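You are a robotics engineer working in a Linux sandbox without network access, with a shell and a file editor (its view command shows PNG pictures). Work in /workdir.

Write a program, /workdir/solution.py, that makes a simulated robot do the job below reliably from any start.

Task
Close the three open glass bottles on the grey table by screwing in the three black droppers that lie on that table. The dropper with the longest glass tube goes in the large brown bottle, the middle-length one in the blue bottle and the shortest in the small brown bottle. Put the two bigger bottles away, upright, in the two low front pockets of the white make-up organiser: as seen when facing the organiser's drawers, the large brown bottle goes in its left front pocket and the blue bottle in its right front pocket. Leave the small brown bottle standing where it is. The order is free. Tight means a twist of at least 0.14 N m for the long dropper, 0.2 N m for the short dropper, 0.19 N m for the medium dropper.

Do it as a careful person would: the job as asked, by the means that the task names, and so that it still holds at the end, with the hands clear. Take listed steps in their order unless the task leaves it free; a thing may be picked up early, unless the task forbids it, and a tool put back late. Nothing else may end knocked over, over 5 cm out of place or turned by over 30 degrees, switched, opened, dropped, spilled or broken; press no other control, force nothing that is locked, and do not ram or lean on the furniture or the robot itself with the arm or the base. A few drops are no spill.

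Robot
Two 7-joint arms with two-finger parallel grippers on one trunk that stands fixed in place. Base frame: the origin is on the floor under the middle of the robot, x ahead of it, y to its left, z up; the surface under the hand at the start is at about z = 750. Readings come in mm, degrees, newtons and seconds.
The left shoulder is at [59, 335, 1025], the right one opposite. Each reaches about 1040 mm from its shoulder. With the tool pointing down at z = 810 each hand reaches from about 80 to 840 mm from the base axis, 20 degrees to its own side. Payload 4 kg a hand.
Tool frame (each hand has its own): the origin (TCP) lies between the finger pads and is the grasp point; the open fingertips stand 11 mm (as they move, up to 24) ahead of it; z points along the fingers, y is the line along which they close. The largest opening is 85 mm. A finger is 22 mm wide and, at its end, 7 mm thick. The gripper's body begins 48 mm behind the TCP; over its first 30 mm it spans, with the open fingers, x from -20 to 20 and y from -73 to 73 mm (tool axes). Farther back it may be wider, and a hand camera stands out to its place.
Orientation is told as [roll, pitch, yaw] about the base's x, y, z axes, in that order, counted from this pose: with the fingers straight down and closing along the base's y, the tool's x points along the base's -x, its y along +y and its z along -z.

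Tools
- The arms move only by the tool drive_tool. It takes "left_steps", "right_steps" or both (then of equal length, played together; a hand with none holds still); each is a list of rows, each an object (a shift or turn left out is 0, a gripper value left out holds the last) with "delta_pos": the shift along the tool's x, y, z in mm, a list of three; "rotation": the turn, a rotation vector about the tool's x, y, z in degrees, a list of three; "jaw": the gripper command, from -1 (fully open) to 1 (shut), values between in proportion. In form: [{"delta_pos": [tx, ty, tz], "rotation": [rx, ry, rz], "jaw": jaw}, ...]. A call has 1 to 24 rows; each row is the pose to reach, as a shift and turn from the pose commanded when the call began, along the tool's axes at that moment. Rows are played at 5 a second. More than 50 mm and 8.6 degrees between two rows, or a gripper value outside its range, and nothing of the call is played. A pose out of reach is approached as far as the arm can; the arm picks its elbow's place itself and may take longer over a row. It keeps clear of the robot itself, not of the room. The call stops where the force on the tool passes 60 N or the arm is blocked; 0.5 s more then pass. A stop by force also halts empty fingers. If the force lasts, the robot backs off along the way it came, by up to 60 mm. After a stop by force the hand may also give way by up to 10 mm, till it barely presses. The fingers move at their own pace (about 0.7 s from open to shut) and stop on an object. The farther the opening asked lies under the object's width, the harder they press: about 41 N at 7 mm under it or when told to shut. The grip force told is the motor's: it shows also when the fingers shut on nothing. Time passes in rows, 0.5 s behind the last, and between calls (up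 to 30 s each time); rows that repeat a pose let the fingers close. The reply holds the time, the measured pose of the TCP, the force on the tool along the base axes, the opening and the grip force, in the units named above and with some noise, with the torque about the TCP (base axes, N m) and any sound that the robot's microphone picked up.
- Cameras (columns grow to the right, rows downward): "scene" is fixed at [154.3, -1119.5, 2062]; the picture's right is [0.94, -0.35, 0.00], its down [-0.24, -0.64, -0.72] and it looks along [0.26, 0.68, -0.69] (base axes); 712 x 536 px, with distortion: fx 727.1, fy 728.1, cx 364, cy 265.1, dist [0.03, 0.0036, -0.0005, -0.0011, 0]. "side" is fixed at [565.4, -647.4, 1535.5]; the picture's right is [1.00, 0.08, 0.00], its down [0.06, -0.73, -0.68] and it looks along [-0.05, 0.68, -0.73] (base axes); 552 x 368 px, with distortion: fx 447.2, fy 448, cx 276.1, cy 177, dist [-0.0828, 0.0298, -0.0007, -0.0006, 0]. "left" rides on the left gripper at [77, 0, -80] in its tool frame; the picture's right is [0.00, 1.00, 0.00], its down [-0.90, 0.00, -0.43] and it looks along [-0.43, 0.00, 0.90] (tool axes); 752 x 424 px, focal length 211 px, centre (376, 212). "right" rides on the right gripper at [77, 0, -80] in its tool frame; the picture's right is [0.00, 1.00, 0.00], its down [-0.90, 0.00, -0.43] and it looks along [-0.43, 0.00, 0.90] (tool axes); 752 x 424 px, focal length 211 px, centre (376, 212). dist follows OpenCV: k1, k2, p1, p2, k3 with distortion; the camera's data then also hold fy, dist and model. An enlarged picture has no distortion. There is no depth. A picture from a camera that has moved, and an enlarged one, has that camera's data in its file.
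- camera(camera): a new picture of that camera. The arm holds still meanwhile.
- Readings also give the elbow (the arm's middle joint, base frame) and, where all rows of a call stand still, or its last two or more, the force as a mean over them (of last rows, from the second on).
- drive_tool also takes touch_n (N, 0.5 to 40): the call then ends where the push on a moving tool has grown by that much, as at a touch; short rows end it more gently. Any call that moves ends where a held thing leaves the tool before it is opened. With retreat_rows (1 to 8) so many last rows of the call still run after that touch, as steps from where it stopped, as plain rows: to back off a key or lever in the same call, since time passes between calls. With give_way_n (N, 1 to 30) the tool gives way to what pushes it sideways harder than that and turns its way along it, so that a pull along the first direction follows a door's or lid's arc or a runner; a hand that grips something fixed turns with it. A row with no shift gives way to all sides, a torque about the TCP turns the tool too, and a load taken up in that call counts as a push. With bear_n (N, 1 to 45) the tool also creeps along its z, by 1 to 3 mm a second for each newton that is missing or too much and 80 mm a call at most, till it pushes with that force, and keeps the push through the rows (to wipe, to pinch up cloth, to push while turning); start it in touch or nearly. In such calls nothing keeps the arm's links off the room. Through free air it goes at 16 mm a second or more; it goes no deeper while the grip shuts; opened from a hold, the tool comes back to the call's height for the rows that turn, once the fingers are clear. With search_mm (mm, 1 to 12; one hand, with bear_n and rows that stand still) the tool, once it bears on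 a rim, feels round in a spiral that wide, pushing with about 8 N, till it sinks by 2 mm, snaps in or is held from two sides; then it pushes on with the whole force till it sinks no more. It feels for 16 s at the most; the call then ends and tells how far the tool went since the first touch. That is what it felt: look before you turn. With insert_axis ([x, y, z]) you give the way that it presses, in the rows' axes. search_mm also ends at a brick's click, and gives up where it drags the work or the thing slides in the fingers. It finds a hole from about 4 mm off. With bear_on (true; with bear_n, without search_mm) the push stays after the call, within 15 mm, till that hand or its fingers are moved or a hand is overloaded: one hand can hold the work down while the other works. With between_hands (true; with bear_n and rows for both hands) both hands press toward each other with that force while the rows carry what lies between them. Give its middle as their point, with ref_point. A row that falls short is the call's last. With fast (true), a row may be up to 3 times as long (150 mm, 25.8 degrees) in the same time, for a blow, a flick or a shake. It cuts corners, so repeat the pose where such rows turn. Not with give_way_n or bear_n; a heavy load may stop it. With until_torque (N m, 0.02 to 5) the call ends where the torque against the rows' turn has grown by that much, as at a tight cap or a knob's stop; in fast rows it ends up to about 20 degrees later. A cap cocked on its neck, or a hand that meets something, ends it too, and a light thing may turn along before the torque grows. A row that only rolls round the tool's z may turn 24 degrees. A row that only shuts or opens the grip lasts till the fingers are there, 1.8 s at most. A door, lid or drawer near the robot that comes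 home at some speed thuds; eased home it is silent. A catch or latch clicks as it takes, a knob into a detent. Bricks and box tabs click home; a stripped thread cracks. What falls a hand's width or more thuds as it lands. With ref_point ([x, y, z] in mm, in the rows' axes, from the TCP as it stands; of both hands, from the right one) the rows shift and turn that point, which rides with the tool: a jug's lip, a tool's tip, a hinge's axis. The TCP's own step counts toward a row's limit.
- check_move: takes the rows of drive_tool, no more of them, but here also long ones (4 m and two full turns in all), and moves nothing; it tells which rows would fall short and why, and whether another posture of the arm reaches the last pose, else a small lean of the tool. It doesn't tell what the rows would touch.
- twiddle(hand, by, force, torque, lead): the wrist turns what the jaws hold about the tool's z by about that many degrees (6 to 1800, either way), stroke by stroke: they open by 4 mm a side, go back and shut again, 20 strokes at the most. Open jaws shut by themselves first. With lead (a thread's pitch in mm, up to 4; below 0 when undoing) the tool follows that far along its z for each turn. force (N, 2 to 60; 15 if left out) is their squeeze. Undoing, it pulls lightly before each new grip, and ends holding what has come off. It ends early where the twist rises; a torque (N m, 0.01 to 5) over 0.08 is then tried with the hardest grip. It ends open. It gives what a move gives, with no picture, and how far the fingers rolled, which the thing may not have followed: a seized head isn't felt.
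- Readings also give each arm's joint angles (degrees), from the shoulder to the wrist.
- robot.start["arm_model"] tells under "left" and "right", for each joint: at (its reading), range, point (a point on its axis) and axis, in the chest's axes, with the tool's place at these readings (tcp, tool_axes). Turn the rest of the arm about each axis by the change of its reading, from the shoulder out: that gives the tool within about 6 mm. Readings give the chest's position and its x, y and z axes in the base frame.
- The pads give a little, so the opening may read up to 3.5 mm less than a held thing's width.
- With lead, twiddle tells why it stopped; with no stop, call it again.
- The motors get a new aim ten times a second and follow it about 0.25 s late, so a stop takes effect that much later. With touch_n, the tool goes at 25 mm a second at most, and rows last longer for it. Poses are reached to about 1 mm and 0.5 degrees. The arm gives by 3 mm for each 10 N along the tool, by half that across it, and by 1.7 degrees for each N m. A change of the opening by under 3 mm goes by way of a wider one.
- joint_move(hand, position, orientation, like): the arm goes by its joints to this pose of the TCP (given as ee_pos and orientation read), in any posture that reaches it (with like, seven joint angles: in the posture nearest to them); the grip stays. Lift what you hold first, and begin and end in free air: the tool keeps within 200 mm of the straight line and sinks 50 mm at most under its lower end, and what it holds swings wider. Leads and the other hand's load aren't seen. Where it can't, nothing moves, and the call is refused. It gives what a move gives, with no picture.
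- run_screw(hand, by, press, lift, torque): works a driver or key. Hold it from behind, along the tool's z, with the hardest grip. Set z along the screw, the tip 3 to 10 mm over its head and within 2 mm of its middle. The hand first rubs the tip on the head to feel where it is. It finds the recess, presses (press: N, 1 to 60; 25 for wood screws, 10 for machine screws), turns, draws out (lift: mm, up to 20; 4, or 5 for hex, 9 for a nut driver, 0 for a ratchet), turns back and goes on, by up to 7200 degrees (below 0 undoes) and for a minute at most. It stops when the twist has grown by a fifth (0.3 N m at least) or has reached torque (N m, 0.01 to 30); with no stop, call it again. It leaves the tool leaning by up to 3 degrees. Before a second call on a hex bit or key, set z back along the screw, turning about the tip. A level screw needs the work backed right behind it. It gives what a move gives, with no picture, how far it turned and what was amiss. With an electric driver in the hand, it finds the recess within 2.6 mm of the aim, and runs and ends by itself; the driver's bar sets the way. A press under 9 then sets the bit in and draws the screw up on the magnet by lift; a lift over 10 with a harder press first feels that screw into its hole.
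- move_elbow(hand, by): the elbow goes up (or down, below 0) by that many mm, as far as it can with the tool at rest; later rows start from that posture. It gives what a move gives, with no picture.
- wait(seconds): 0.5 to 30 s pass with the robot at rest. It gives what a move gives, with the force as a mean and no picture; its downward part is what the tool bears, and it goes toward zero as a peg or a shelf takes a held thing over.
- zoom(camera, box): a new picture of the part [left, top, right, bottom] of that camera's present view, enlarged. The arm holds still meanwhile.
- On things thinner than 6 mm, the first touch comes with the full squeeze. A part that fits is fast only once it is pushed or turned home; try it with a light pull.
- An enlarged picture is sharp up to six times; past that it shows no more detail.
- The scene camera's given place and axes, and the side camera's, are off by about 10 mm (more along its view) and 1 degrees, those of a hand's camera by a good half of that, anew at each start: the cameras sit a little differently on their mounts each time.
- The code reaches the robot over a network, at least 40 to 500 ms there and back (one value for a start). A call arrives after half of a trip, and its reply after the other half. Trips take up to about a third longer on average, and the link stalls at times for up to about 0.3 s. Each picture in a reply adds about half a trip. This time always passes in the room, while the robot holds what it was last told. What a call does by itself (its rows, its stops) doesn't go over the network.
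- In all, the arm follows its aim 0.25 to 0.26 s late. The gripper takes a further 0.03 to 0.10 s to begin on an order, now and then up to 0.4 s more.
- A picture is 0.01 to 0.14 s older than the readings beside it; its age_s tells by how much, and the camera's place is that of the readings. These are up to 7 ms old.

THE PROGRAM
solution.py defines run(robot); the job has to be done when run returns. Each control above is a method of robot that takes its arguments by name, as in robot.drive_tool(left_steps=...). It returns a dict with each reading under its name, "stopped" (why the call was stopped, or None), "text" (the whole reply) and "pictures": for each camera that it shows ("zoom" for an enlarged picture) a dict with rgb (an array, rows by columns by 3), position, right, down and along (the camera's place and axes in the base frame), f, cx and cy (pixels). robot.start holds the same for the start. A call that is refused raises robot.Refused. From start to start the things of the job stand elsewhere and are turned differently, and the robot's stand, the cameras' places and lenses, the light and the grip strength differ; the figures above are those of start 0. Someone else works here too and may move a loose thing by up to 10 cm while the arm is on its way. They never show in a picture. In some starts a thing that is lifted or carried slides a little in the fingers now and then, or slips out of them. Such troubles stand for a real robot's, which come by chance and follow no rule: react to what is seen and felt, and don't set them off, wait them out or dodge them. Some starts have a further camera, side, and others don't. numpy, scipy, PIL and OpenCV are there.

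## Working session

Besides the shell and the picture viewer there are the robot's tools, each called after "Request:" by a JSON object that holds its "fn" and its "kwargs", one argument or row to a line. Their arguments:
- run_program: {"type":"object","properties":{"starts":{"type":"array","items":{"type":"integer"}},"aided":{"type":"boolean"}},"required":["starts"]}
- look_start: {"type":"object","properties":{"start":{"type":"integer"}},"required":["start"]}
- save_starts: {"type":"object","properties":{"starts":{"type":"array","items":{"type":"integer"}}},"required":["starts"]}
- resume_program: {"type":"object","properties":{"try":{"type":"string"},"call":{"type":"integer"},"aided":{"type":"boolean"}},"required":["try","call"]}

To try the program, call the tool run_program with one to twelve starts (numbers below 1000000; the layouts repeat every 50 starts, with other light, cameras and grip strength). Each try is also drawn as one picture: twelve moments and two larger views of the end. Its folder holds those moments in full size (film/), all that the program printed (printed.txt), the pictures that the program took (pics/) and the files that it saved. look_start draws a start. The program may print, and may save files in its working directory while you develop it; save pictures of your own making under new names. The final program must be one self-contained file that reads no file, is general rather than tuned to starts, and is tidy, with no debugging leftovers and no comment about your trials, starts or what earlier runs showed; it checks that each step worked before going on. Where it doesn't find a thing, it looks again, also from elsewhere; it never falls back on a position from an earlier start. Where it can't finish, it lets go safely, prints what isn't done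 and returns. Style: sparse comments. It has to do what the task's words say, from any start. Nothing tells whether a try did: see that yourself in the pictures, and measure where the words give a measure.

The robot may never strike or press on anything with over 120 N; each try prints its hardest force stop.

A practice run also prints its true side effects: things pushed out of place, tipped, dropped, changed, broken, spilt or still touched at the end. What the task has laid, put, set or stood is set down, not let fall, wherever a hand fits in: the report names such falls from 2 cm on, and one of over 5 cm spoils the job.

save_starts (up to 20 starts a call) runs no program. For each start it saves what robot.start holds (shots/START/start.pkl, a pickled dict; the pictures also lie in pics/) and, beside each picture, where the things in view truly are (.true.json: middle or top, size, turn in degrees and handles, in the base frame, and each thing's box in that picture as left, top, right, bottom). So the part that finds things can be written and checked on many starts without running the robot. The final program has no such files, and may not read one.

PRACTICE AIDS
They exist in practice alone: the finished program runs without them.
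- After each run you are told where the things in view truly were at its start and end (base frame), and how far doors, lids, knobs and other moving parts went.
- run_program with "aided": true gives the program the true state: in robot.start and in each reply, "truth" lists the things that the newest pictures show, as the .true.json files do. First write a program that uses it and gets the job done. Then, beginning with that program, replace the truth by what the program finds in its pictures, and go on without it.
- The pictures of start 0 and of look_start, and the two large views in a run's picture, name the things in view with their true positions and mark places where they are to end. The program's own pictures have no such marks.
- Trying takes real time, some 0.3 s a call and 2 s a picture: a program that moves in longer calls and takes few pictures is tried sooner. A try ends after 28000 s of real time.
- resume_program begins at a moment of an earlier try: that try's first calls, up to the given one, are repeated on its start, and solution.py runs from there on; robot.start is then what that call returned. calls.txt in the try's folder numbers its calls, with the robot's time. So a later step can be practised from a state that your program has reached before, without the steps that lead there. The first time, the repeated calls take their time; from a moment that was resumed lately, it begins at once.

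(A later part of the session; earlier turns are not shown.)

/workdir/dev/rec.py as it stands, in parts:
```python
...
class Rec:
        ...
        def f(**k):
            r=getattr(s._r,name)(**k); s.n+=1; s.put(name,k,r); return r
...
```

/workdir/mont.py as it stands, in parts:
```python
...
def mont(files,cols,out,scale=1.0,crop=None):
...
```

```bash
cd /workdir; cat src/d_find.py src/d_look.py
```

```text
# ---------------------------------------------------------------- bottles and organiser

def glass(bottle):
    """The convex parts of a bottle's outline."""
    r, top, base = bottle.radius - 0.5, bottle.height, bottle.height - 19
    dome = [(bottle.shoulder + u * (base - bottle.shoulder), 9 + (r - 9) * np.sqrt(1 - u * u)) for u in (0, 0.4, 0.7, 0.9, 1)]
    return [solid([(0, r - 2), (2.5, r)] + dome), solid([(base - 1, 9.7), (top - 15, 9.7)]),
            solid([(top - 15, 7.7), (top - 0.8, 7.7), (top - 0.3, 7.2)]), solid([(top - 9, 8.4), (top - 3.5, 8.4)])]


def level_grid(reach, step):
    line = np.arange(-reach, reach + step / 2, step)
    return np.array([(x, y, 0.0) for x in line for y in line])


def contrast(view, place, parts, kind, shifts, hidden=None):
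    """For each shift of a thing, how much stronger the map is just inside its outline than just outside."""
    scale = view.scale(place[:3, 3])
    points, _, normal = outline(view, place, parts, 3 * scale)
    out = normal @ view.camera()[:3, :2].T * max(2.2, 1.5 / scale)
    points = carry(place, points) + np.asarray(shifts, float)[:, None]
    inner, outer = view.project(points - out), view.project(points + out)
    covered = view.map("robot") if hidden is None else view.map("robot") | hidden
    seen = view.inside(inner) & view.inside(outer) & (sample(covered, inner) == 0)
    step = sample(view.map(kind), inner) - sample(view.map(kind), outer)
    return (step * seen).sum(1) / np.maximum(seen.sum(1), 0.6 * seen.shape[1] + 1)


def blobs(view, kind, level, least, most):
    """Where the coloured patches of a fitting area (mm2) would be at this height."""
    count, _, stats, middles = cv2.connectedComponentsWithStats((view.map(kind) > 0.4).astype(np.uint8))
    for k in range(1, count):
        middle = view.on_level(middles[k], level)
        scale = view.scale(middle)
        if on_table(middle) and scale > 0.25 and least < stats[k, 4] / scale ** 2 < most:
            yield middle, max(stats[k, 2:4]) / scale


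def find_bottles(view, bottle, table, hidden=None):
    """Places where the bottle may stand in this view, as (contrast, frame), the likeliest first."""
    found = []
    for middle, size in blobs(view, bottle.colour, table + 0.6 * bottle.height, 120, 9000):
        place = pose((middle[0], middle[1], table))
        for reach, step in ((min(20 + size / 2, 90), 3.0), (3, 1.0)):
            shifts = level_grid(reach, step)
            scores = contrast(view, place, glass(bottle), bottle.colour, shifts, hidden)
            place = shifted(place, shifts[scores.argmax()])
        found.append((scores.max(), place))
    return sorted((f for f in found if f[0] > 0.2), key=lambda f: -f[0])


def fit_bottle(views, bottle, place, hidden=None, reaches=(4, 2, 1, 1)):
    """Fit a standing bottle to the views; gives its frame and the contrast of its outline."""
    parts = glass(bottle)
    for reach in reaches:
        traces = [Trace(v, place, parts, bottle.colour, reach, hidden, 0.04) for v in views]
        x = robust_fit(lambda y: np.concatenate([t.misfit(shifted(place, (*y[:2], 0)), swell=y[2] * t.scale) for t in traces]),
                       np.zeros(3), lambda y: y / (10, 10, 0.05), reach)
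        place = shifted(place, (*x[:2], 0))
    return place, min(contrast(v, place, parts, bottle.colour, [(0, 0, 0)], hidden)[0] for v in views)


KNOBS = [solid([(z - 7, 4), (z - 3, 7.5), (z + 3, 7.5), (z + 7, 4)]) + (x, 1.7, 0) for z in (34.5, 91.5) for x in (-13, -5)]
WIRES = np.array([((22.5, -50, 123), (22.5, 50, 123)), ((22.5, 50, 123), (157, 50, 123)), ((22.5, -50, 123), (157, -50, 123)),
                  ((0, -73, 60.3), (0, 73, 60.3)), ((0, 75.5, 5), (0, 75.5, 118)), ((0, -75, 5), (0, -75, 118)),
                  ((86, 88, 96), (86, 183, 96)), ((86, -88, 96), (86, -183, 96))], float)


def find_knobs(view, table):
    """Where the organiser's two brass knobs fit best, as (contrast, the organiser's frame facing the robot)."""
    best = (0.0, None)
    for middle, _ in blobs(view, "brown", table + 91.5, 60, 900):
        place, shifts = pose((middle[0] + 9, middle[1] - 1.7, table)), level_grid(10, 1.0)
        scores = np.sqrt(np.prod([np.maximum(contrast(view, place, KNOBS[k:k + 2], "brown", shifts), 0.05) for k in (0, 2)], 0))
        best = max(best, (scores.max(), shifted(place, shifts[scores.argmax()])), key=lambda b: b[0])
    return best


def fit_organiser(view, place):
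    """Fit the organiser's edges, starting from its knobs; gives its frame and the share of the edges that shows."""
    light = cv2.GaussianBlur(view.map("light"), (0, 0), 1.0)
    slope = np.hypot(cv2.Sobel(light, cv2.CV_32F, 1, 0), cv2.Sobel(light, cv2.CV_32F, 0, 1)) / 8
    edges = cv2.GaussianBlur(np.clip(slope / 0.05, 0, 1), (0, 0), 1.2) * (view.map("robot") == 0)
    points = np.concatenate([np.linspace(a, b, 16) for a, b in WIRES])
    for angles, shifts in ((np.arange(-40, 40.1, 1.0), level_grid(6, 1.5)), (np.arange(-1, 1.1, 0.25), level_grid(1.5, 0.5))):
        options = [swung(place, carry(place, (-9, 1.7, 0)), a * UP) for a in angles]
        pixels = view.project(np.array([carry(T, points) for T in options])[:, None] + shifts[:, None])
        scores = (sample(edges, pixels) * view.inside(pixels)).mean(2)
        k, j = np.unravel_index(scores.argmax(), scores.shape)
        place = shifted(options[k], shifts[j])
    return place, scores.max()


# ---------------------------------------------------------------- looking

# Ways to look, as (direction toward the hand's own side, lean, distance, camera up).
OVERVIEWS = [((660, 0), (-15, 50, 370, True)), ((520, 0), (0, 0, 340, False)), ((680, 220), (-35, 50, 330, True)),
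             ((520, 260), (0, 0, 340, False)), ((700, -160), (-10, 40, 340, True)), ((720, 420), (0, 35, 340, True))]
CALIBRATION = [(0, -10, 300, False), (0, 30, 175, False), (170, 0, 250, False), (0, 45, 240, True), (-70, 45, 175, True),
               (90, 0, 230, False), (-40, 35, 210, True), (0, 10, 220, False)]


class Eyes:
    """Finds the things of the job with the hand cameras."""

    def __init__(self, mover, bottles):
        self.mover, self.room, self.bottles = mover, mover.room, bottles
        self.droppers = [b.dropper for b in bottles]
        self.mounts = {h: np.zeros(6) for h in HANDS}
        self.doubt = 3.0

    def view(self, hand, picture):
        mover = self.mover
        return View(picture, self.mounts[hand], hand, mover.tool(hand), mover.opening(hand), mover.body(OTHER[hand]))

    def wide(self, hand):
        self.mover.call("wait", seconds=0.5)
        return self.view(hand, self.mover.call("camera", camera=hand)["pictures"][hand])

    def close(self, hand, points, margin):
        """An enlarged picture of the points, or None where they are out of view."""
        lens, mount = self.mover.robot.start["pictures"][hand], self.mounts[hand]
        p = carry(inverse(self.mover.tool(hand) @ CAMERA @ pose(mount[:3], turn(mount[3:]))), np.atleast_2d(points))
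        if p[:, 2].min() < 30:
            return None
        size = np.array(lens["rgb"].shape[1::-1])
        pixels = (lens["cx"], lens["cy"]) + lens["f"] * p[:, :2] / p[:, 2:]
        middle = (pixels.min(0) + pixels.max(0)) / 2
        if (middle < 15).any() or (middle > size - 15).any():
            return None
        half = size * min(max(((np.ptp(pixels, axis=0) / 2 + margin * lens["f"] / p[:, 2].min()) / size).max(), 1 / 12), 0.45)
        middle = np.clip(middle, half, size - half)
        box = [int(round(v)) for v in (*(middle - half), *(middle + half))]
        return self.view(hand, self.mover.call("zoom", camera=hand, box=box)["pictures"]["zoom"])

    def look_at(self, hand, target, way):
        """Bring a hand's camera to look at a point; False where the arm can't get there."""
        direction, lean, distance, camera_up = way
        axes = slant(SIDE[hand] * direction, lean, camera_up)
        goal = tool_at(target, axes, carry(CAMERA, (0, 0, distance)))
        return self.mover.reach(hand, goal)

    def heads(self, wide, near=None):
        """The dropper heads that lie in a wide view; with near, only those within 130 mm of it."""
        found = []
        for middle, _ in dark_patches(wide, self.room.table):
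            if near is None or norm(middle - near) < 130:
                found += self.heads_at(wide.hand, middle, 32)
        return [h for k, h in enumerate(found) if all(norm(h[:3, 3] - g[:3, 3]) > 12 for g in found[:k])]

    def heads_at(self, hand, point, margin):
        view = self.close(hand, point, margin)
        return [] if view is None else find_heads(view, self.room.table, self.doubt)

    def tube_view(self, hand, head):
        return self.close(hand, carry(head, [(0, 0, -5), (0, 0, 112)]), 12)

    def spot_dropper(self, hand, dropper):
        """Look for a dropper where it was last seen; True if it lies there or close by."""
        self.mover.call("wait", seconds=0.5)
        for head in self.heads_at(hand, carry(dropper.place, (0, 0, -16)), 34):
            if norm(head[:3, 3] - dropper.place[:3, 3]) < 30:
                dropper.place = head
                return True
        return False

    def cover(self, view, bottle):
        """What may hide a bottle in a view: the other bottles, and its own dropper."""
        balls = [b.balls() for b in self.bottles if b is not bottle and b.place is not None]
        if bottle.capped and bottle.place is not None:
            balls.append(bottle.balls()[-3:] + (0, 0, -3, 2))
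        return view.paint_balls(np.vstack(balls)) if balls else None

    def spot_bottle(self, hand, bottle, guess=None):
        """Look for a bottle where it was last seen, or at a guess; True if it stands there or close by."""
        guess = bottle.place if guess is None else guess
        view = self.close(hand, carry(guess, [(0, 0, 0), (0, 0, bottle.height)]), bottle.radius + 8)
        if view is None:
            return False
        hidden, shifts = self.cover(view, bottle), level_grid(14, 2.0)
        scores = contrast(view, guess, glass(bottle), bottle.colour, shifts, hidden)
        place, score = fit_bottle([view], bottle, shifted(guess, shifts[scores.argmax()]), hidden)
        if score > (0.4 if bottle.colour == "brown" else 0.25):
            bottle.place = place
            return True
        return False

    def spot_organiser(self, wide):
        score, guess = find_knobs(wide, self.room.table)
        view = self.close(wide.hand, carry(guess, WIRES.reshape(-1, 3)), 25) if score > 0.3 else None
        if view is not None:
            score, guess = find_knobs(view, self.room.table)
            if score > 0.45:
                place, score = fit_organiser(view, guess)
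                if score > 0.55:
                    self.room.organiser = place
                    return True
        return False

    def overviews(self):
        """Wide views of the table from one place after another."""
        for (x, y), way in OVERVIEWS:
            for hand in sorted(HANDS, key=lambda h: (self.mover.held[h] is not None, self.mover.resting(h))):
                if self.mover.held[hand] is None and self.mover.rest(OTHER[hand]) and self.look_at(
                        hand, (x, SIDE[hand] * y, self.room.table + 30), way):
                    yield self.wide(hand)
                    if not y:
                        break

    def search(self, bottles, heads, organiser):
        """Look over the table till these bottles, so many dropper heads and the organiser are seen; gives the heads."""
        bottles, found = list(bottles), []
        for wide in self.overviews():
            organiser = organiser and not self.spot_organiser(wide)
            for bottle in bottles[:]:
                guesses = find_bottles(wide, bottle, self.room.table, self.cover(wide, bottle))
                if any(self.spot_bottle(wide.hand, bottle, guess) for _, guess in guesses[:3]):
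                    bottles.remove(bottle)
            if len(found) < heads:
                found += [h for h in self.heads(wide) if all(norm(h[:3, 3] - g[:3, 3]) > 20 for g in found)]
            if not bottles and not organiser and len(found) >= heads:
                break
        for bottle in bottles:
            bottle.place = None
        return found

    def calibrate(self, heads):
        """Look at the heads from many sides to correct the cameras; gives the heads with views of their tubes."""
        sightings, tubes = [{} for _ in heads], [[] for _ in heads]
        for hand in sorted(HANDS, key=self.mover.resting):
            self.mover.rest(OTHER[hand])
            own = sorted(heads, key=lambda h: -SIDE[hand] * h[1, 3])[:2]
            target, count = np.mean([carry(h, (0, 0, -16)) for h in own], 0), 0
            for way in CALIBRATION:
                if count < 5 and self.look_at(hand, target, way):
                    self.mover.call("wait", seconds=0.5)
                    seen = False
                    for head, sighting, tube in zip(heads, sightings, tubes):
                        middle = carry(head, (0, 0, -16))
                        view = self.close(hand, middle, 38) if norm(middle - target) < 200 else None
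                        for place in find_heads(view, self.room.table, self.doubt) if view else []:
                            if norm(place[:3, 3] - head[:3, 3]) < 22:
                                sighting[view], seen = place, True
                                if count < 2:
                                    tube.append(self.tube_view(hand, place))
                    count += seen
        kept = [k for k, sighting in enumerate(sightings) if len(sighting) > 1]
        sightings = [sightings[k] for k in kept]
        if any(sum(v.hand == h for s in sightings for v in s) < 4 for h in HANDS):
            raise Trouble("too few good views of the droppers to correct the cameras")
        for _ in range(2):
            self.room.table, heads, match = calibrate([v for s in sightings for v in s], sightings, self.room.table)
            if min(match.values()) > 0.4:
                break
            sightings = [{v: p for v, p in s.items() if match[v] > 0.4} or s for s in sightings]
        self.doubt = 0.3
        return [(head, [v for v in tubes[k] if v]) for head, k in zip(heads, kept)]

    def survey(self):
        heads = self.search(self.bottles, 3, True)
        if not heads or self.room.organiser is None:
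            raise Trouble("the droppers or the organiser are not to be seen")
        for dropper, head in zip(self.droppers, heads):
            dropper.place = head
        measured = [(tube_length(views, head), head) for head, views in self.calibrate(heads) if views]
        print('tubes', [m[0] for m in measured], self.mounts, self.room.table)
        self.name_droppers(measured, self.droppers)
        self.search(self.bottles, 0, True)

    @staticmethod
    def name_droppers(measured, droppers):
        """Give each dropper the head whose tube has its length."""
        measured = measured + [(None, None)] * (len(droppers) - len(measured))
        best = min(itertools.permutations(measured, len(droppers)),
                   key=lambda order: sum(abs(length - d.tube) ** 1.5 for (length, _), d in zip(order, droppers) if length))
        for dropper, (_, head) in zip(droppers, best):
            dropper.place = head
```

```bash
cd /workdir; cat src/e_plan.py; cat dev/rec.py dev/env.py dev/x_s.py dev/show.py dev/layouts.py dev/aid.py dev/trace.py
```

```text
# ---------------------------------------------------------------- planning the grasps

PICK_LEAN = 45.0
TURN_POINT = np.array([-8.0, 0.0, 24.0])  # where the middle of the collar's rim lies in the tool while screwing
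HOLD_POINT = np.array([0.0, 0.0, 10.0])  # where a held bottle's axis crosses the pads
LOOSE = 31.0  # opening that clears a collar
SKIRT = 13.0  # how far a tight collar reaches down over the neck


class Station:
    """How one hand holds a standing bottle while the other turns its dropper."""

    def __init__(self, worker, hold, lean, first, stroke):
        self.worker, self.holder = worker, OTHER[worker]
        self.hold, self.lean, self.first, self.stroke = hold, lean, first, stroke


def hold_path(foot, hold):
    direction, lean, height = hold
    T = tool_at(foot + height * UP, slant(direction, lean, True), HOLD_POINT)
    return between(shifted(T, 15 * UP - 65 * heading(direction)), T, step=17)


def turn_pose(rim, direction, lean):
    return tool_at(rim, slant(direction, lean, True), TURN_POINT)


def stations(mover, bottle, foot, worker):
    """Ways to close a bottle standing at foot, the roomiest first, judged by the hands alone."""
    room, holder = mover.room, OTHER[worker]
    rim = foot + (bottle.height - SKIRT) * UP
    forearm = np.array([(0, 0, -z, 48) for z in (250, 280, 310)])
    working = np.vstack([hand_balls(LOOSE), forearm])
    holding = np.vstack([hand_balls(2 * bottle.radius), forearm])
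    coming = hand_balls(2 * bottle.radius + 14)
    directions = np.arange(-30, 101, 10) * -SIDE[worker]
    strokes = {}
    for lean in (45.0, 33.0):
        poses = [turn_pose(rim, d, lean) for d in directions]
        balls = [np.vstack([moved_balls(T, working), moved_balls(shifted(T, 12 * UP), working)]) for T in poses]
        near = [norm(carry(T, (0, 0, -310)) - mover.arms[worker].points[1]) < 715 for T in poses]
        strokes[lean] = balls, np.array([room.gap(b, [bottle]) if ok else -1.0 for b, ok in zip(balls, near)])
    grips = {(65.0, 21.0), (70.0, 27.0)} if bottle.shoulder < 40 else {
        (lean, height) for lean in (70.0, 78.0) for height in (bottle.shoulder - 12, 0.5 * bottle.shoulder + 14)}
    found = []
    for direction, grip in itertools.product(np.arange(-10, 81, 10) * -SIDE[holder], sorted(grips)):
        hold = (direction, *grip)
        path = hold_path(foot, hold)
        way = np.vstack([moved_balls(T, coming) for T in path])
        own = room.gap(way, [bottle], table=False)
        if own < 6 or room.gap(way[16:], [bottle]) < 2:
            continue
        held = moved_balls(path[-1], holding)
        for lean, (balls, free) in strokes.items():
            gaps = np.minimum(free, [ball_gap(b[16:], held[16:]) - 5 if f > 0 else -1 for b, f in zip(balls, free)])
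            for count in (7, 6, 5):
                for k in range(len(directions) - count + 1):
                    gap = min(gaps[k:k + count].min(), own)
                    if gap >= 6:
                        span = directions[k:k + count]
                        ease = min(gap, 22) + 3 * count - abs(abs(direction) - 45) / 15 - abs(abs(span.mean()) - 45) / 15
                        found.append((ease, Station(worker, hold, lean, span.max(), 10.0 * (count - 1))))
    return sorted(found, key=lambda f: -f[0])


def plan_station(mover, bottle, foot, worker, tube):
    """The best station that both arms can take, with their postures, or None."""
    rim = foot + (bottle.height - SKIRT) * UP
    holds, tried = {}, 0
    for ease, station in stations(mover, bottle, foot, worker):
        if station.hold not in holds:
            holds[station.hold] = mover.plan(station.holder, hold_path(foot, station.hold))
        if holds[station.hold] is None:
            continue
        holding = holds[station.hold][1]
        path = [turn_pose(rim + rise * UP, station.first, PICK_LEAN) for rise in np.linspace(tube + 45, 0, 5)]
        path += between(path[-1], turn_pose(rim, station.first, station.lean))
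        path += [turn_pose(rim, station.first - a, station.lean) for a in np.arange(10, station.stroke + 1, 10)]
        working = mover.plan(worker, path, mover.body(station.holder, holding[-1], 2 * bottle.radius))
        if working is not None:
            station.ease = ease - 2 * (working[0] + holds[station.hold][0])
            station.holding, station.working = holding, working[1]
            return station
        tried += 1
        if tried > 25:
            break
    return None

import pickle as _pk, time as _tm
np.set_printoptions(precision=1,suppress=True,linewidth=200)
class Rec:
    def __init__(s,robot):
        s._r=robot; s.start=robot.start; s.Refused=robot.Refused; s.n=0; s.truth={}; s.f=open('rec.pkl','wb'); s.put('start',{},robot.start)
    def put(s,name,k,r):
        for t in r.get('truth',[]) or []: s.truth[t['name']]=t
        d={a:b for a,b in r.items() if a!='pictures'}
        d['pictures']={c:{a:(cv2.imencode('.png',b)[1] if a=='rgb' else b) for a,b in p.items()} for c,p in r.get('pictures',{}).items()}
        _pk.dump((s.n,name,k,d),s.f); s.f.flush()
    def __getattr__(s,name):
        def f(**k):
            r=getattr(s._r,name)(**k); s.n+=1; s.put(name,k,r); return r
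        return f
def look_pose(target,direction,lean,dist,camera_up=False):
    R=slant(direction,lean,camera_up); al=R@np.array([-.43,0,.903])
    return tool_at(np.array(target)-al*dist,R,(77,0,-80))
def pproj(pic,P):
    d=np.asarray(P,float)-pic['position']; z=d@np.array(pic['along'])
    return np.stack([pic['cx']+pic['f']*(d@np.array(pic['right']))/z,pic['cy']+pic['f']*(d@np.array(pic['down']))/z],-1)
import sys,glob,time,os; sys.path.insert(0,'/workdir/dev'); sys.path.insert(0,'/workdir')
for _f in sorted(glob.glob('/workdir/src/[a-z]_*.py')): exec(compile(open(_f).read(),_f,'exec'))
from load import *; from mont import mont
np.set_printoptions(precision=2,suppress=True,linewidth=200)
def tool_of(st,h): return pose(st[h+'_ee_pos'],Rotation.from_euler('xyz',st[h+'_orientation'],degrees=True).as_matrix()@TOOL_DOWN)
def views_of(run,mounts=None,kinds=('camera','zoom')):
    mounts=mounts or {h:np.zeros(6) for h in HANDS}; st={}; V=[]; truth={}
    for n,name,k,d in load(run):
        st.update(d)
        for t in d.get('truth',[]) or []: truth[t['name']]=t
        if name in kinds:
            for c,p in d['pictures'].items():
                h=k.get('camera',c)
                if h not in HANDS: continue
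                o=OTHER[h]
                v=View(p,mounts[h],h,tool_of(st,h),st[h+'_width'],moved_balls(tool_of(st,o),hand_balls(float(np.clip(st[o+'_width'],0,85))))); v.n=n; v.truth=dict(truth); v.state=dict(st); V.append(v)
    return V,mounts,truth
def bgr(v,g=0.7,tag=True):
    im=np.ascontiguousarray((255*(v.rgb[:,:,::-1]/255.)**g).astype(np.uint8))
    if tag: cv2.putText(im,f'{v.n} {v.hand}',(5,28),0,1,(0,255,255),2)
    return im
def dots(im,uv,c=(0,255,0),s=1):
    for u in np.asarray(uv).reshape(-1,2):
        if abs(u).max()<1e4: cv2.circle(im,(int(round((u[0]+.5)*s-.5)),int(round((u[1]+.5)*s-.5))),0,c,-1)
def run(robot):
    r=Rec(robot); m=Mover(r); B=the_bottles(); e=Eyes(m,B); m.room.things=B+e.droppers
    for h in HANDS: m.rest(h)
    e.survey()
    _pk.dump((e.mounts,m.room.table,[t.place for t in m.room.things],m.room.organiser),open('cal.pkl','wb'))
    for t in m.room.things: print(t.name,None if t.place is None else (t.place[:3,3] if t in B else lying_values(t.place)))
    print(m.room.organiser[:3,3],bearing(m.room.organiser[:3,0]))
exec(open('/workdir/dev/env.py').read())
run=sys.argv[1]; a,b=int(sys.argv[2]),int(sys.argv[3]); cols=int(sys.argv[4]) if len(sys.argv)>4 else 5
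V,_,_=views_of(run); V=[v for v in V if a<=v.n<=b]
mont([bgr(v) for v in V],cols,'v/a.png',min(1,1500/752/cols)); print([v.n for v in V])
import json
def truth_of(s):
    T={}
    for f in glob.glob(f'/workdir/shots/{s}/pics/*.true.json'):
        for t in json.load(open(f))['things']: T[t['name']]=t
    return T
class FakeRobot:
    def __init__(s,n): s.start=pickle.load(open(f'/workdir/shots/{n}/start.pkl','rb'))
def org_from(T):
    for n,d in (('perfume bottle',(-51,-16.5)),('organiser right front pocket',(-46.5,134.5)),('organiser left front pocket',(-46.5,-134.5))):
        if n in T:
            c=T[n].get('centre',T[n].get('top')); return pose((c[0]+d[0],c[1]+d[1],750))
def dropper_from(t):
    L=t['size'][2]; tube=L-39.4; d=t['yaw']+90; dip=90-t['tilt']
    P=lying([*t['centre'],d,dip]); P[:3,3]-=P[:3,2]*(tube-39.4)/2; P[2,3]=760.5
    return Dropper(P,tube,t['name'])
def scene(m,T):
    B=the_bottles()
    for b,n in zip(B,('large dropper bottle','lavender bottle','slim dropper bottle')): b.place=pose((*T[n]['centre'][:2],750))
    D=[dropper_from(T[n+' dropper']) for n in('long','medium','short')]
    m.room.organiser=org_from(T); m.room.things=B+D
    return B,D
import pickle as _p
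def dev_mover(robot):
    r=Rec(robot)
    if 'arm_model' not in r.start:
        s0=_p.load(open('/workdir/shots/0/start.pkl','rb'))
        r.start={**{k:v for k,v in s0.items() if k in('arm_model',)},**r.start}
        for k in s0:
            if k not in r.start and k!='pictures': r.start[k]=s0[k]
    return r,Mover(r)
def org_from(T):
    for n,d in (('perfume bottle',(-51,-16.5)),('organiser right front pocket',(-46.5,134.5)),('organiser left front pocket',(-46.5,-134.5))):
        if n in T:
            c=T[n].get('centre',T[n].get('top')); return pose((c[0]+d[0],c[1]+d[1],750))
def dropper_from(t):
    L=t['size'][2]; tube=L-39.4; d=t['yaw']+90; dip=90-t['tilt']
    P=lying([*t['centre'],d,dip]); P[:3,3]-=P[:3,2]*(tube-39.4)/2; P[2,3]=760.5
    return Dropper(P,tube,t['name'])
BN=('large dropper bottle','lavender bottle','slim dropper bottle'); DN=('long dropper','medium dropper','short dropper')
def scene(m,T):
    B=the_bottles()
    for b,n in zip(B,BN): b.place=pose((*T[n]['centre'][:2],750))
    D=[dropper_from(T[n]) for n in DN]
    m.room.organiser=org_from(T); m.room.things=B+D
    return B,D
def say(m,h,tag=''):
    s=m.state; print(m.robot.n,tag,'t',s['time'],h,'pos',np.array(s[h+'_ee_pos']),'F',np.array(s[h+'_contact_force']),'T',np.round(s[h+'_ft_torque'],3).tolist(),'w',s[h+'_width'],'g',s[h+'_gripper_force'],'stop',s['stopped'])
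def peek(m,cam,P,w=120):
    pic=m.robot.start['pictures'][cam] if cam in('side','scene') and cam in m.robot.start['pictures'] else m.call('camera',camera=cam)['pictures'][cam]
    u,v=pproj(pic,P); z=(np.array(P)-pic['position'])@np.array(pic['along']); a=w/2*pic['f']/z
    H,W=pic['rgb'].shape[:2]
    try: return m.call('zoom',camera=cam,box=[int(max(0,u-a)),int(max(0,v-a)),int(min(W,u+a)),int(min(H,v+a))])
    except m.robot.Refused as e: print('peek',e)
def tru(m,*names):
    for n in names:
        t=m.robot.truth.get(n); print('   ',n,t['centre'],'yaw',t['yaw'],'tilt',t['tilt'],{k:v for k,v in t.items() if k not in('name','centre','yaw','tilt','size')})
import sys; sys.path.insert(0,'/workdir/dev')
from load import *
np.set_printoptions(precision=2,suppress=True,linewidth=220)
run=sys.argv[1]; h=sys.argv[2]; a=int(sys.argv[3]) if len(sys.argv)>3 else 0; b=int(sys.argv[4]) if len(sys.argv)>4 else 9999
for n,name,k,d in load(run):
    if h+'_ee_pos' in d and a<=n<=b:
        r=k.get(h+'_steps'); e=''
        if r: e=f"{len(r)} {np.array(r[-1]['delta_pos'])} {np.array(r[-1]['rotation'])}"
        print(n,name[:5],d['time'],np.array(d[h+'_ee_pos']),np.array(d[h+'_orientation']),np.array(d[h+'_elbow']).round(),e,d.get('stopped') or '')
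```

View /workdir/start0/pics/000_scene.png

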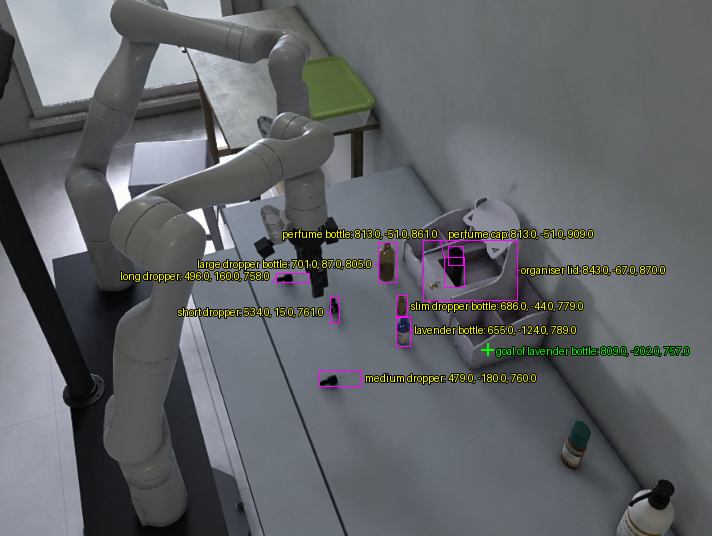

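```bash
cd /workdir; for f in dev/x_4.py dev/x_5.py dev/x_6.py dev/x_7.py dev/x_8.py; do echo "## $f"; cat $f; done; ls runs
```

```text
## dev/x_4.py
def run(robot):
    r,m=dev_mover(robot)
    w,h='right','left'; foot=np.array([701,87,750.]); top=foot+111*UP
    rim=np.array([-4.6,0.27,28.0])
    def z():
        p=m.call('camera',camera=h)['pictures'][h]
        t=r.truth['long dropper']; print('     ',t['centre'],t['yaw'],t['tilt'],t['foot_top_z'],r.truth['large dropper bottle']['yaw'],'rim',carry(m.tool(w),rim))
    ax=carry(m.tool(w),rim); A=m.tool(w); m.aim[w]=A
    for k in range(14):
        A0=m.aim[w]
        poses=[shifted(swung(A0,ax,(0,0,-a)),-UP*a/360*2.7) for a in np.arange(6,61,6)]
        s=m.drive(w,poses,until_torque=0.16); say(m,w,'turn'); 
        txt=m.state['text']; 
        if 'sound' in txt or 'sound' in m.state: print(txt)
        z()
        if s: print(txt[:400]); break
        E=m.aim[w]
        m.drive(w,[E]+[swung(E,ax,(0,0,a)) for a in np.arange(7.5,61,7.5)],31); 
        m.jaws(w,0); say(m,w,'shut')
    p=m.call('camera',camera=h)['pictures'][h]; u,v=pproj(p,top)
    m.call('zoom',camera=h,box=[int(u-90),int(max(0,v-60)),int(u+90),int(v+60)])
## dev/x_5.py
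def twist(m,h,ax,n=4):
    out=[]
    for _ in range(n):
        m.call('wait',seconds=0.5)
        out.append([m.state[g+'_ft_torque'][2]+np.cross((m.tool(g)[:3,3]-ax)/1000,m.state[g+'_mean force'])[2] for g in (h,OTHER[h])])
    return np.round(np.mean(out,0),3).tolist()
def run(robot):
    r,m=dev_mover(robot)
    w,h='right','left'
    rim=np.array([-4.6,0.27,28.0])
    ax=carry(m.tool(w),rim); A=m.tool(w)
    def z(tag):
        tw=twist(m,w,ax)
        m.call('camera',camera=h)
        t=r.truth['long dropper']; print(tag,tw,t['yaw'],r.truth['large dropper bottle']['yaw'],m.state[w+'_orientation'],m.state[h+'_orientation'],np.array(m.state[w+'_mean force']))
    z('start')
    m.jaws(w,31); z('open')
    m.glide(w,swung(m.aim[w],ax,(0,0,30))); m.jaws(w,0); z('shut')
    for k in range(16):
        m.glide(w,swung(m.aim[w],ax,(0,0,-2.5))); txt=m.state['text']
        if 'crack' in txt or 'sound' in txt or 'hear' in txt: print(txt[:200],txt[-200:],[k for k in m.state])
        z(k)
    m.jaws(w,31); z('open')
## dev/x_6.py
def run(robot):
    r,m=dev_mover(robot)
    w,h='right','left'; foot=np.array([701,87,750.]); top=foot+111*UP
    rim=np.array([-4.6,0.27,28.0]); d=unit([-0.680,0.035,0.732])
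    def at(z,direction,off=(0,0,0),tilt=(0,0,0)):
        R=slant(direction,45,True); a=np.cross(R@d,-UP); R=turn(tilt)@turn(np.degrees(a))@R
        return tool_at(top+z*UP+off,R,rim)
    for off,tilt in (((1,0,0),0),((2,0,0),0),((3,0,0),0),((0,-1,0),0),((0,-2,0),0),((0,-3,0),0),((-2,2,0),0),((0,0,0),3),((0,0,0),6)):
        m.glide(w,at(5,90,off,(tilt,0,0)),step=5); 
        s=m.glide(w,at(-15,90,off,(tilt,0,0)),step=1,touch_n=3); F=np.array(m.state[w+'_contact_force'])
        m.call('camera',camera=h); t=r.truth['long dropper']
        print(off,tilt,'rim',carry(m.tool(w),rim)-top,F,np.array(m.state[h+'_contact_force']),t['centre'],t['tilt'],r.truth['large dropper bottle']['centre'],carry(inverse(m.tool(w)),t['centre']),bool(s))
        m.glide(w,shifted(m.aim[w],UP*(top[2]+5-carry(m.aim[w],rim)[2])),step=3,touch_n=8); 
        if m.state['stopped']: say(m,w,'up')
## dev/x_7.py
def run(robot):
    r,m=dev_mover(robot)
    w='right'; A=m.tool(w); rng=np.random.default_rng(1)
    def trial(tag,f):
        E=[]
        for k in range(8):
            G=shifted(A,rng.uniform(-2,2,3)+(0,0,6)); f(G); E.append(m.tool(w)[:3,3]-G[:3,3])
        E=np.array(E); print(tag,'mean',E.mean(0).round(2).tolist(),'sd',E.std(0).round(2).tolist(),np.linalg.norm(E,axis=1))
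    trial('1row',lambda G:m.drive(w,[G]))
    trial('5row',lambda G:m.drive(w,[G]*5))
    trial('16row',lambda G:m.drive(w,[G]*16))
    trial('slow',lambda G:m.drive(w,between(m.aim[w],G,0.3)))
    trial('wait',lambda G:(m.drive(w,[G]),m.call('wait',seconds=3)))
    def jm(G):
        angles = Rotation.from_matrix(G[:3, :3] @ TOOL_DOWN).as_euler("xyz", degrees=True)
        m.call("joint_move", hand=w, position=G[:3, 3].tolist(), orientation=angles.tolist(), like=m.joints(w).tolist()); m.aim[w]=G
    trial('joint',jm)
    G=shifted(A,(0,0,5)); m.drive(w,[G])
    for k in range(12): m.call('wait',seconds=0.5); print(m.tool(w)[:3,3]-G[:3,3],m.joints(w))
## dev/x_8.py
def run(robot):
    r,m=dev_mover(robot); B,D=scene(m,r.truth)
    def go(h,T):
        m.travel(h,m.plan(h,[T],m.body(OTHER[h]))[1][0])
    for h in HANDS: go(h,pose((400,SIDE[h]*340,1020),slant(SIDE[h]*50,0)))
    foot=np.array([600,-20,900.]); w,h='left','right'
    rim=foot+46*UP
    m.jaws(w,31); m.jaws(h,25)
    path=[turn_pose(rim+60*UP,-30,45)]+[turn_pose(rim,d,45) for d in range(-30,-91,-10)]
    go(h,hold_path(foot,(50,65,21))[-1])
    p=m.plan(w,[turn_pose(rim+60*UP,-90,45)]+[turn_pose(rim,d,45) for d in range(-90,-9,10)]); m.travel(w,p[1][0]); H=m.tool(h)
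    for d in range(-90,1,6):
        G=turn_pose(rim,d,45); c=m.call('check_move',left_steps=[{'delta_pos':(inverse(m.aim[w])@G)[:3,3].tolist(),'rotation':turn_of((inverse(m.aim[w])@G)[:3,:3]).tolist()}])['text']
        s=m.glide(w,G,touch_n=8)
        a=moved_balls(G,hand_balls(31)); b=moved_balls(H,hand_balls(25))
        print(d,'gap',round(ball_gap(a[16:],b[16:]),1),round(ball_gap(a,b),1),'err',m.tool(w)[:3,3]-G[:3,3],turn_of(m.tool(w)[:3,:3]@G[:3,:3].T),m.tool(h)[:3,3]-H[:3,3],np.array(m.state[w+'_contact_force']),s,c[:150].replace('\n',' '))
        if s: break
003_start0
004_start0
005_start0
006_start0
007_start0
008_start0
008_start2
008_start5
009_start0
010_start0
011_start0
012_start0
013_start0
014_start0
015_start0
016_start0
017_start0
018_start1
018_start4
```

```bash
cd /workdir; cat dev/load.py mont.py; for f in dev/t10.py dev/t11.py dev/t12.py dev/t16.py dev/t17.py; do echo "## $f"; head -c 2500 $f; done; cat runs/011_start0/calls.txt | cut -c1-160 | tail -45
```

```text
import pickle,cv2,numpy as np
def load(run):
    out=[]
    with open(f'/workdir/runs/{run}/rec.pkl','rb') as f:
        while True:
            try: n,name,k,d=pickle.load(f)
            except EOFError: break
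            for p in d['pictures'].values(): p['rgb']=cv2.imdecode(p['rgb'],1)
            out.append((n,name,k,d))
    return out
import sys,cv2,numpy as np
def mont(files,cols,out,scale=1.0,crop=None):
    ims=[]
    for f in files:
        im=cv2.imread(f) if isinstance(f,str) else f
        if im is None: continue
        if crop: im=im[crop[1]:crop[3],crop[0]:crop[2]]
        if scale!=1: im=cv2.resize(im,None,fx=scale,fy=scale,interpolation=cv2.INTER_AREA if scale<1 else cv2.INTER_CUBIC)
        im=im.copy()
        if isinstance(f,str): cv2.putText(im,f[-32:],(3,12),0,0.4,(0,255,255),1)
        ims.append(im)
    h=max(i.shape[0] for i in ims); w=max(i.shape[1] for i in ims)
    rows=(len(ims)+cols-1)//cols
    M=np.zeros((rows*h,cols*w,3),np.uint8)
    for k,i in enumerate(ims): M[k//cols*h:k//cols*h+i.shape[0],k%cols*w:k%cols*w+i.shape[1]]=i
    cv2.imwrite(out,M)
if __name__=='__main__':
    mont(sys.argv[4:],int(sys.argv[2]),sys.argv[1],float(sys.argv[3]))
## dev/t10.py
exec(open('/workdir/dev/env.py').read()); exec(open('/workdir/dev/layouts.py').read())
for s in range(0,30,2):
    T=truth_of(s)
    if org_from(T) is None: continue
    m=Mover(FakeRobot(s)); B,D=scene(m,T); o=f'{s:2d}'; t=time.time()
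    for i,gone,w in ((0,[],'right'),(0,[1],'right'),(1,[],'left'),(1,[0],'left')):
        m.room.things=[B[k] for k in range(3) if k not in gone]+[D[k] for k in range(3) if k not in gone+[i]]
        st=plan_station(m,B[i],B[i].place[:3,3],w,D[i].tube)
        o+=' | '+('-'*20 if st is None else f'{st.hold[0]:3.0f} {st.hold[1]:.0f} {st.first:3.0f} {st.stroke:.0f} {st.lean:.0f} {st.ease:3.0f}')
    print(o,round(time.time()-t,1))
## dev/t11.py
exec(open('/workdir/dev/env.py').read()); exec(open('/workdir/dev/layouts.py').read())
PICK_POINT=np.array([-3.9,0,26.1])
for s in (0,2,8,17):
  T=truth_of(s); m=Mover(FakeRobot(s)); B,D=scene(m,T)
  for d in D:
   for w in HANDS:
    G=tool_at(d.place[:3,3],slant(bearing(d.place[:3,2]),45),PICK_POINT)
    path=between(shifted(G,80*UP),G,20)
    qs=m.postures(w,path[0]); print(s,d.name,w,len(qs))
    for q in qs[:3]:
        f=m.follow(w,q,path); print('    ',q.round(),None if f is None else (f[-1].round(),round(m.room.gap(m.arms[w].balls(f[-1])))))
print(m.arms['left'].low,m.arms['left'].high)
## dev/t12.py
exec(open('/workdir/dev/env.py').read())
M,_=pickle.load(open('runs/008_start0/cal.pkl','rb')); print(M)
V,M,T=views_of('011_start0',M,('zoom',))
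def tool(st,h): return pose(st[h+'_ee_pos'],Rotation.from_euler('xyz',st[h+'_orientation'],degrees=True).as_matrix()@TOOL_DOWN)
px=[(305,392),(322,380),(302,381)]
def f(p): return np.concatenate([v.project(carry(tool(v.state,'right'),p))-u for v,u in zip(V[1:],px)])
s=least_squares(f,[-67,0,89.]); print(s.x,s.fun)
for v in V: print(carry(inverse(tool(v.state,'right')),v.truth['long dropper']['centre']))
rim=np.array([-3.9,0,26.1]); print(s.x-rim,norm(s.x-rim),unit(s.x-rim))
## dev/t16.py
exec(open('/workdir/dev/env.py').read()); exec(open('/workdir/dev/layouts.py').read())
for s in range(0,30,2):
    m=Mover(FakeRobot(s)); o=f'{s}'
    for h in HANDS:
        p=m.state['pictures'][h]; T=m.tool(h); C=inverse(T)@pose(p['position'],np.column_stack([p[k] for k in('right','down','along')]))
        o+=f" | {T[:3,3].round()} {C[:3,3].round(1)} {C[:3,2].round(3).tolist()} {p['f']:.1f} {p['cx']} {p['cy']} {p['rgb'].shape[:2]} {p.get('dist')}"
    print(o, np.round(m.state['chest position']))
## dev/t17.py
exec(open('/workdir/dev/env.py').read())
V,M,T=views_of('018_start1'); ims=[]
for v in V:
    if v.n in(18,59,63,68,69,73,74,80):
        im=bgr(v); im[v.map('robot')>0,0]=120
        for middle,patch in dark_patches(v,750.):
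            best=(0,None)
            for direction in range(0, 360, 15):
                place = lying([*(middle + 15.5 * heading(direction)), direction, 0])
                model = v.paint([carry(place, p) for p in HEAD]) > 0
                best = max(best, ((model & patch).sum() / (model | patch).sum(), place), key=lambda b: b[0])
            p,mt=fit_head([v],best[1],750.,3.); print(v.n,best[0],mt,lying_values(p)); dots(im,outline(v,p,HEAD,2)[1])
        ims.append(im)
mont(ims,4,'v/a.png',0.5)
21 28.1 s drive_tool
22 32.4 s joint_move
23 36.6 s joint_move
24 37.8 s joint_move
25 39.2 s drive_tool
26 40.0 s drive_tool
27 40.8 s drive_tool
28 42.5 s drive_tool
29 42.6 s camera
30 42.9 s zoom
31 44.1 s wait
32 44.2 s camera
33 44.4 s zoom
34 45.5 s drive_tool
35 46.6 s drive_tool
36 47.6 s drive_tool
37 48.4 s drive_tool
38 49.2 s drive_tool
39 50.3 s wait
40 50.4 s camera
41 50.7 s zoom
42 53.2 s drive_tool
43 54.0 s drive_tool
44 54.8 s drive_tool
45 55.6 s drive_tool
46 56.6 s drive_tool
47 57.7 s wait
48 57.8 s camera
49 58.0 s zoom
50 59.6 s drive_tool
51 60.4 s drive_tool
52 61.5 s drive_tool
53 62.3 s drive_tool
54 63.1 s drive_tool
55 64.2 s wait
56 64.4 s camera
57 64.6 s zoom
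58 65.5 s drive_tool
59 66.3 s drive_tool
60 67.1 s drive_tool
61 68.0 s drive_tool
62 68.8 s drive_tool
63 69.9 s wait
64 70.0 s camera
65 70.3 s zoom
```

```bash
cd /workdir; cat dev/x_3.py dev/x_2.py | head -120; python3 dev/show.py 011_start0 0 99 4
```

```text
def run(robot):
    r,m=dev_mover(robot)
    w,h='right','left'; foot=np.array([701,87,750.]); top=foot+111*UP
    rim=np.array([-4.6,0.27,28.0]); d=unit([-0.680,0.035,0.732])
    def at(z,direction):
        R=slant(direction,45,True); a=np.cross(R@d,-UP); R=turn(np.degrees(a))@R
        return tool_at(top+z*UP,R,rim)
    def z():
        m.call('wait',seconds=0.5)
        p=m.call('camera',camera=h)['pictures'][h]
        u,v=pproj(p,top)
        m.call('zoom',camera=h,box=[int(u-90),int(max(0,v-60)),int(u+90),int(v+60)]); tru(m,'long dropper'); say(m,w); say(m,h); print('rim',carry(m.tool(w),rim))
    m.glide(w,at(98,90)); z()
    m.glide(w,at(80,90),touch_n=3); z()
    m.glide(w,at(8,90),touch_n=3); z()
    m.glide(w,at(-15,90),step=2,touch_n=3); z()
    print(m.state['text'][:300])
PICK_POINT=np.array([-3.9,0,26.1])
def run(robot):
    r,m=dev_mover(robot)
    w,h='right','left'; foot=np.array([701,87,750.]); top=foot+111*UP
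    def z():
        m.call('wait',seconds=0.5)
        p=m.call('camera',camera=h)['pictures'][h]
        u,v=pproj(p,top+25*UP)
        m.call('zoom',camera=h,box=[int(u-90),int(max(0,v-75)),int(u+90),int(v+75)]); tru(m,'long dropper'); say(m,w)
    z()
    for d,rise in ((90,8),(30,8),(60,8),(60,3)):
        G=tool_at(top+(89.6+rise)*UP,slant(d,45,True),PICK_POINT)
        m.glide(w,G,angle=8); say(m,w,'raw'); print(G[:3,3]); m.settle(w,G); z()
[2, 3, 10, 11, 18, 19, 26, 27, 34, 35]
```

View /workdir/v/a.png

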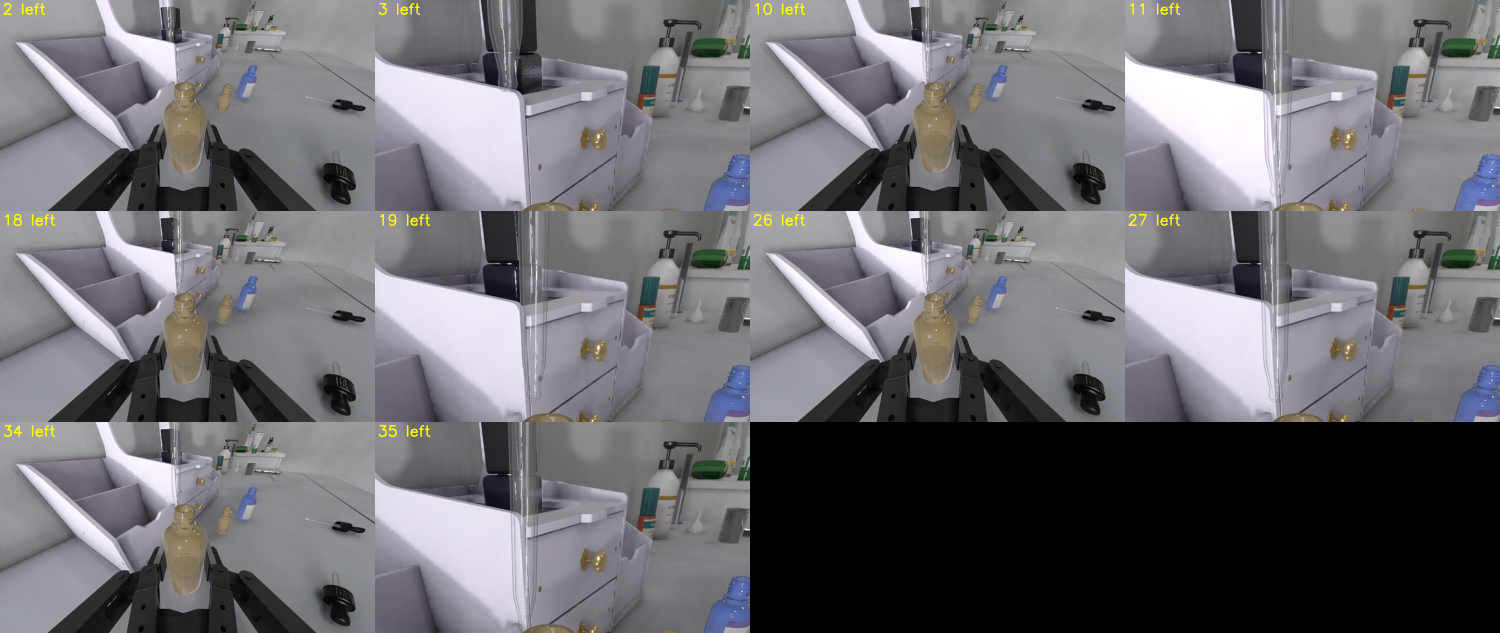

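```bash
cd /workdir; for r in 014 015; do echo == $r; head -c 2200 runs/${r}_start0/printed.txt; done; python3 - <<'E'
import sys; sys.path.insert(0,'.')
from mont import mont
mont([f'shots/{s}/pics/'+[f for f in __import__('os').listdir(f'shots/{s}/pics') if f.endswith('scene.png')][0] for s in (1,2,3,8,13,17,22,27)],4,'v/a.png',0.55)
E
```

```text
== 014
start [-0.246, 0.25] 96.0 -22.0 [-2.9, 43.2, -124.8] [0.0, 78.1, 119.7] [-0.3 -0.1 -0.1]
open [-0.005, 0.0] 96.0 -22.0 [-2.9, 43.2, -124.3] [0.0, 78.2, 119.3] [-0.1 -0.1  0.1]
shut [0.01, 0.006] 96.0 -22.0 [-3.1, 43.3, -94.5] [0.2, 78.1, 119.4] [-1.8 -0.1  0.8]
0 [0.255, -0.236] 94.0 -23.0 [-3.0, 43.3, -96.4] [0.5, 78.2, 119.3] [-0.4 -0.4  0. ]
1 [0.384, -0.348] 93.0 -23.0 [-2.9, 43.4, -98.5] [0.7, 78.2, 119.3] [-0.4 -0.6 -0.3]
2 [0.356, -0.345] 93.0 -23.0 [-2.6, 43.6, -100.8] [0.3, 78.2, 119.0] [-0.9 -0.9  3.1]
3 [0.35, -0.342] 93.0 -23.0 [-2.9, 43.5, -103.6] [0.5, 78.3, 119.2] [-0.8 -1.9  2.5]
4 [0.245, -0.252] 93.0 -23.0 [-2.9, 43.4, -106.2] [0.4, 78.2, 119.2] [-0.5 -1.5  2.8]
5 [0.276, -0.273] 93.0 -23.0 [-2.7, 43.6, -108.6] [0.1, 78.3, 118.8] [ 0.8 -1.6  2.7]
6 [0.254, -0.259] 93.0 -23.0 [-2.8, 43.6, -111.2] [0.4, 78.3, 119.2] [ 0.1 -2.4  3.8]
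7 [0.327, -0.332] 93.0 -23.0 [-2.6, 43.5, -113.4] [0.6, 78.2, 119.3] [-0.3 -2.3  2.8]
8 [0.379, -0.381] 93.0 -23.0 [-2.6, 43.3, -115.8] [0.3, 78.2, 118.8] [ 0.6 -0.8  3.4]
9 [0.432, -0.447] 93.0 -23.0 [-2.6, 43.5, -118.2] [1.2, 78.2, 119.7] [-0.5 -1.8 -0.2]
10 [0.501, -0.484] 93.0 -23.0 [-2.9, 43.4, -120.7] [1.2, 78.1, 119.5] [-1.  -0.4  2.5]
11 [0.54, -0.527] 93.0 -23.0 [-2.8, 43.4, -123.4] [0.3, 78.1, 118.6] [0.3 0.4 2.6]
12 [0.44, -0.42] 93.0 -23.0 [-2.7, 43.5, -126.0] [0.0, 78.2, 118.5] [1.1 0.7 0.2]
13 [0.276, -0.283] 93.0 -23.0 [-2.7, 43.2, -128.8] [-0.4, 78.2, 118.4] [ 1.5 -0.   2.8]
14 [0.283, -0.279] 93.0 -23.0 [-2.9, 43.1, -131.3] [-0.1, 78.2, 118.7] [ 1.5 -0.2  3.1]
15 [0.221, -0.242] 93.0 -23.0 [-3.0, 43.2, -133.9] [0.8, 78.2, 119.6] [ 0.5 -1.8 -0.1]
open [-0.002, 0.006] 94.0 -22.0 [-2.9, 43.2, -134.4] [0.0, 78.2, 119.2] [-0.2  0.  -0.1]
== 015
(1, 0, 0) 0 rim [ 2.6  0.5 -0.5] [0.6 0.6 0.5] [ 0.4 -1.  -0.3] [704.0, 87.0, 836.0] 1 [701.0, 87.0, 806.0] [-21.6   1.5  45.6] True
(2, 0, 0) 0 rim [ 0.1  0.9 -9.4] [-0.1  0.5  0.3] [ 0.5 -0.1  0.4] [701.0, 87.0, 826.0] 0 [701.0, 87.0, 805.0] [-22.7   1.   46.1] True
(3, 0, 0) 0 rim [ 3.7  1.3 -0.3] [-1.1 -0.3  0.5] [ 0.4 -1.5  0. ] [704.0, 88.0, 835.0] 1 [702.0, 87.0, 805.0] [-22.4   0.6  46.6] True
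(0, -1, 0) 0 rim [-1.1 -1.6 -0.4] [0.7 1.  0.9] [-0.9 -0.4 -0.6] [700.0, 85.0, 836.0] 0 [702.0, 87.0, 806.0] [-21.5   1.2  45.8] True
(0, -2, 0) 0 rim [ 0.9 -2.3 -0.3] [0.1 1.6 1.2] [0.8 0.1 1. ] [702.0, 85.0, 835.0] 0 [702.0, 87.0, 806.0] [-21.9   1.1  46.9] True
(0, -3, 0) 0 rim [-0.1 -2.  -0.4] [0.5 0.4 1.1] [-0.4 -0.6  0.6] [701.0, 85.0, 836.0] 1 [702.0, 87.0, 806.0] [-21.3   1.4  46. ] True
(-2, 2, 0) 0 rim [-0.4  0.6 -9.4] [0.3 1.  1.1] [-0.9 -1.3 -0.1] [701.0, 87.0, 827.0] 0 [701.0, 87.0, 806.0] [-21.7   1.4  45.6] True
(0, 0, 0) 3 rim [-0.9  1.2 -9.2] [ 1.   0.2 -1.1] [-1.4  0.5  0.4] [700.0, 87.0, 827.0] 0 [700.0, 87.0, 806.0] [-23.2   1.   44.4] True
(0, 0, 0) 6 rim [-0.9  0.3 -9.2] [-0.4  1.2  0.8] [-0.5 -1.3  0.2] [700.0, 86.0, 827.0] 1 [700.0, 86.0, 806.0] [-24.3   1.   43.2] True
```

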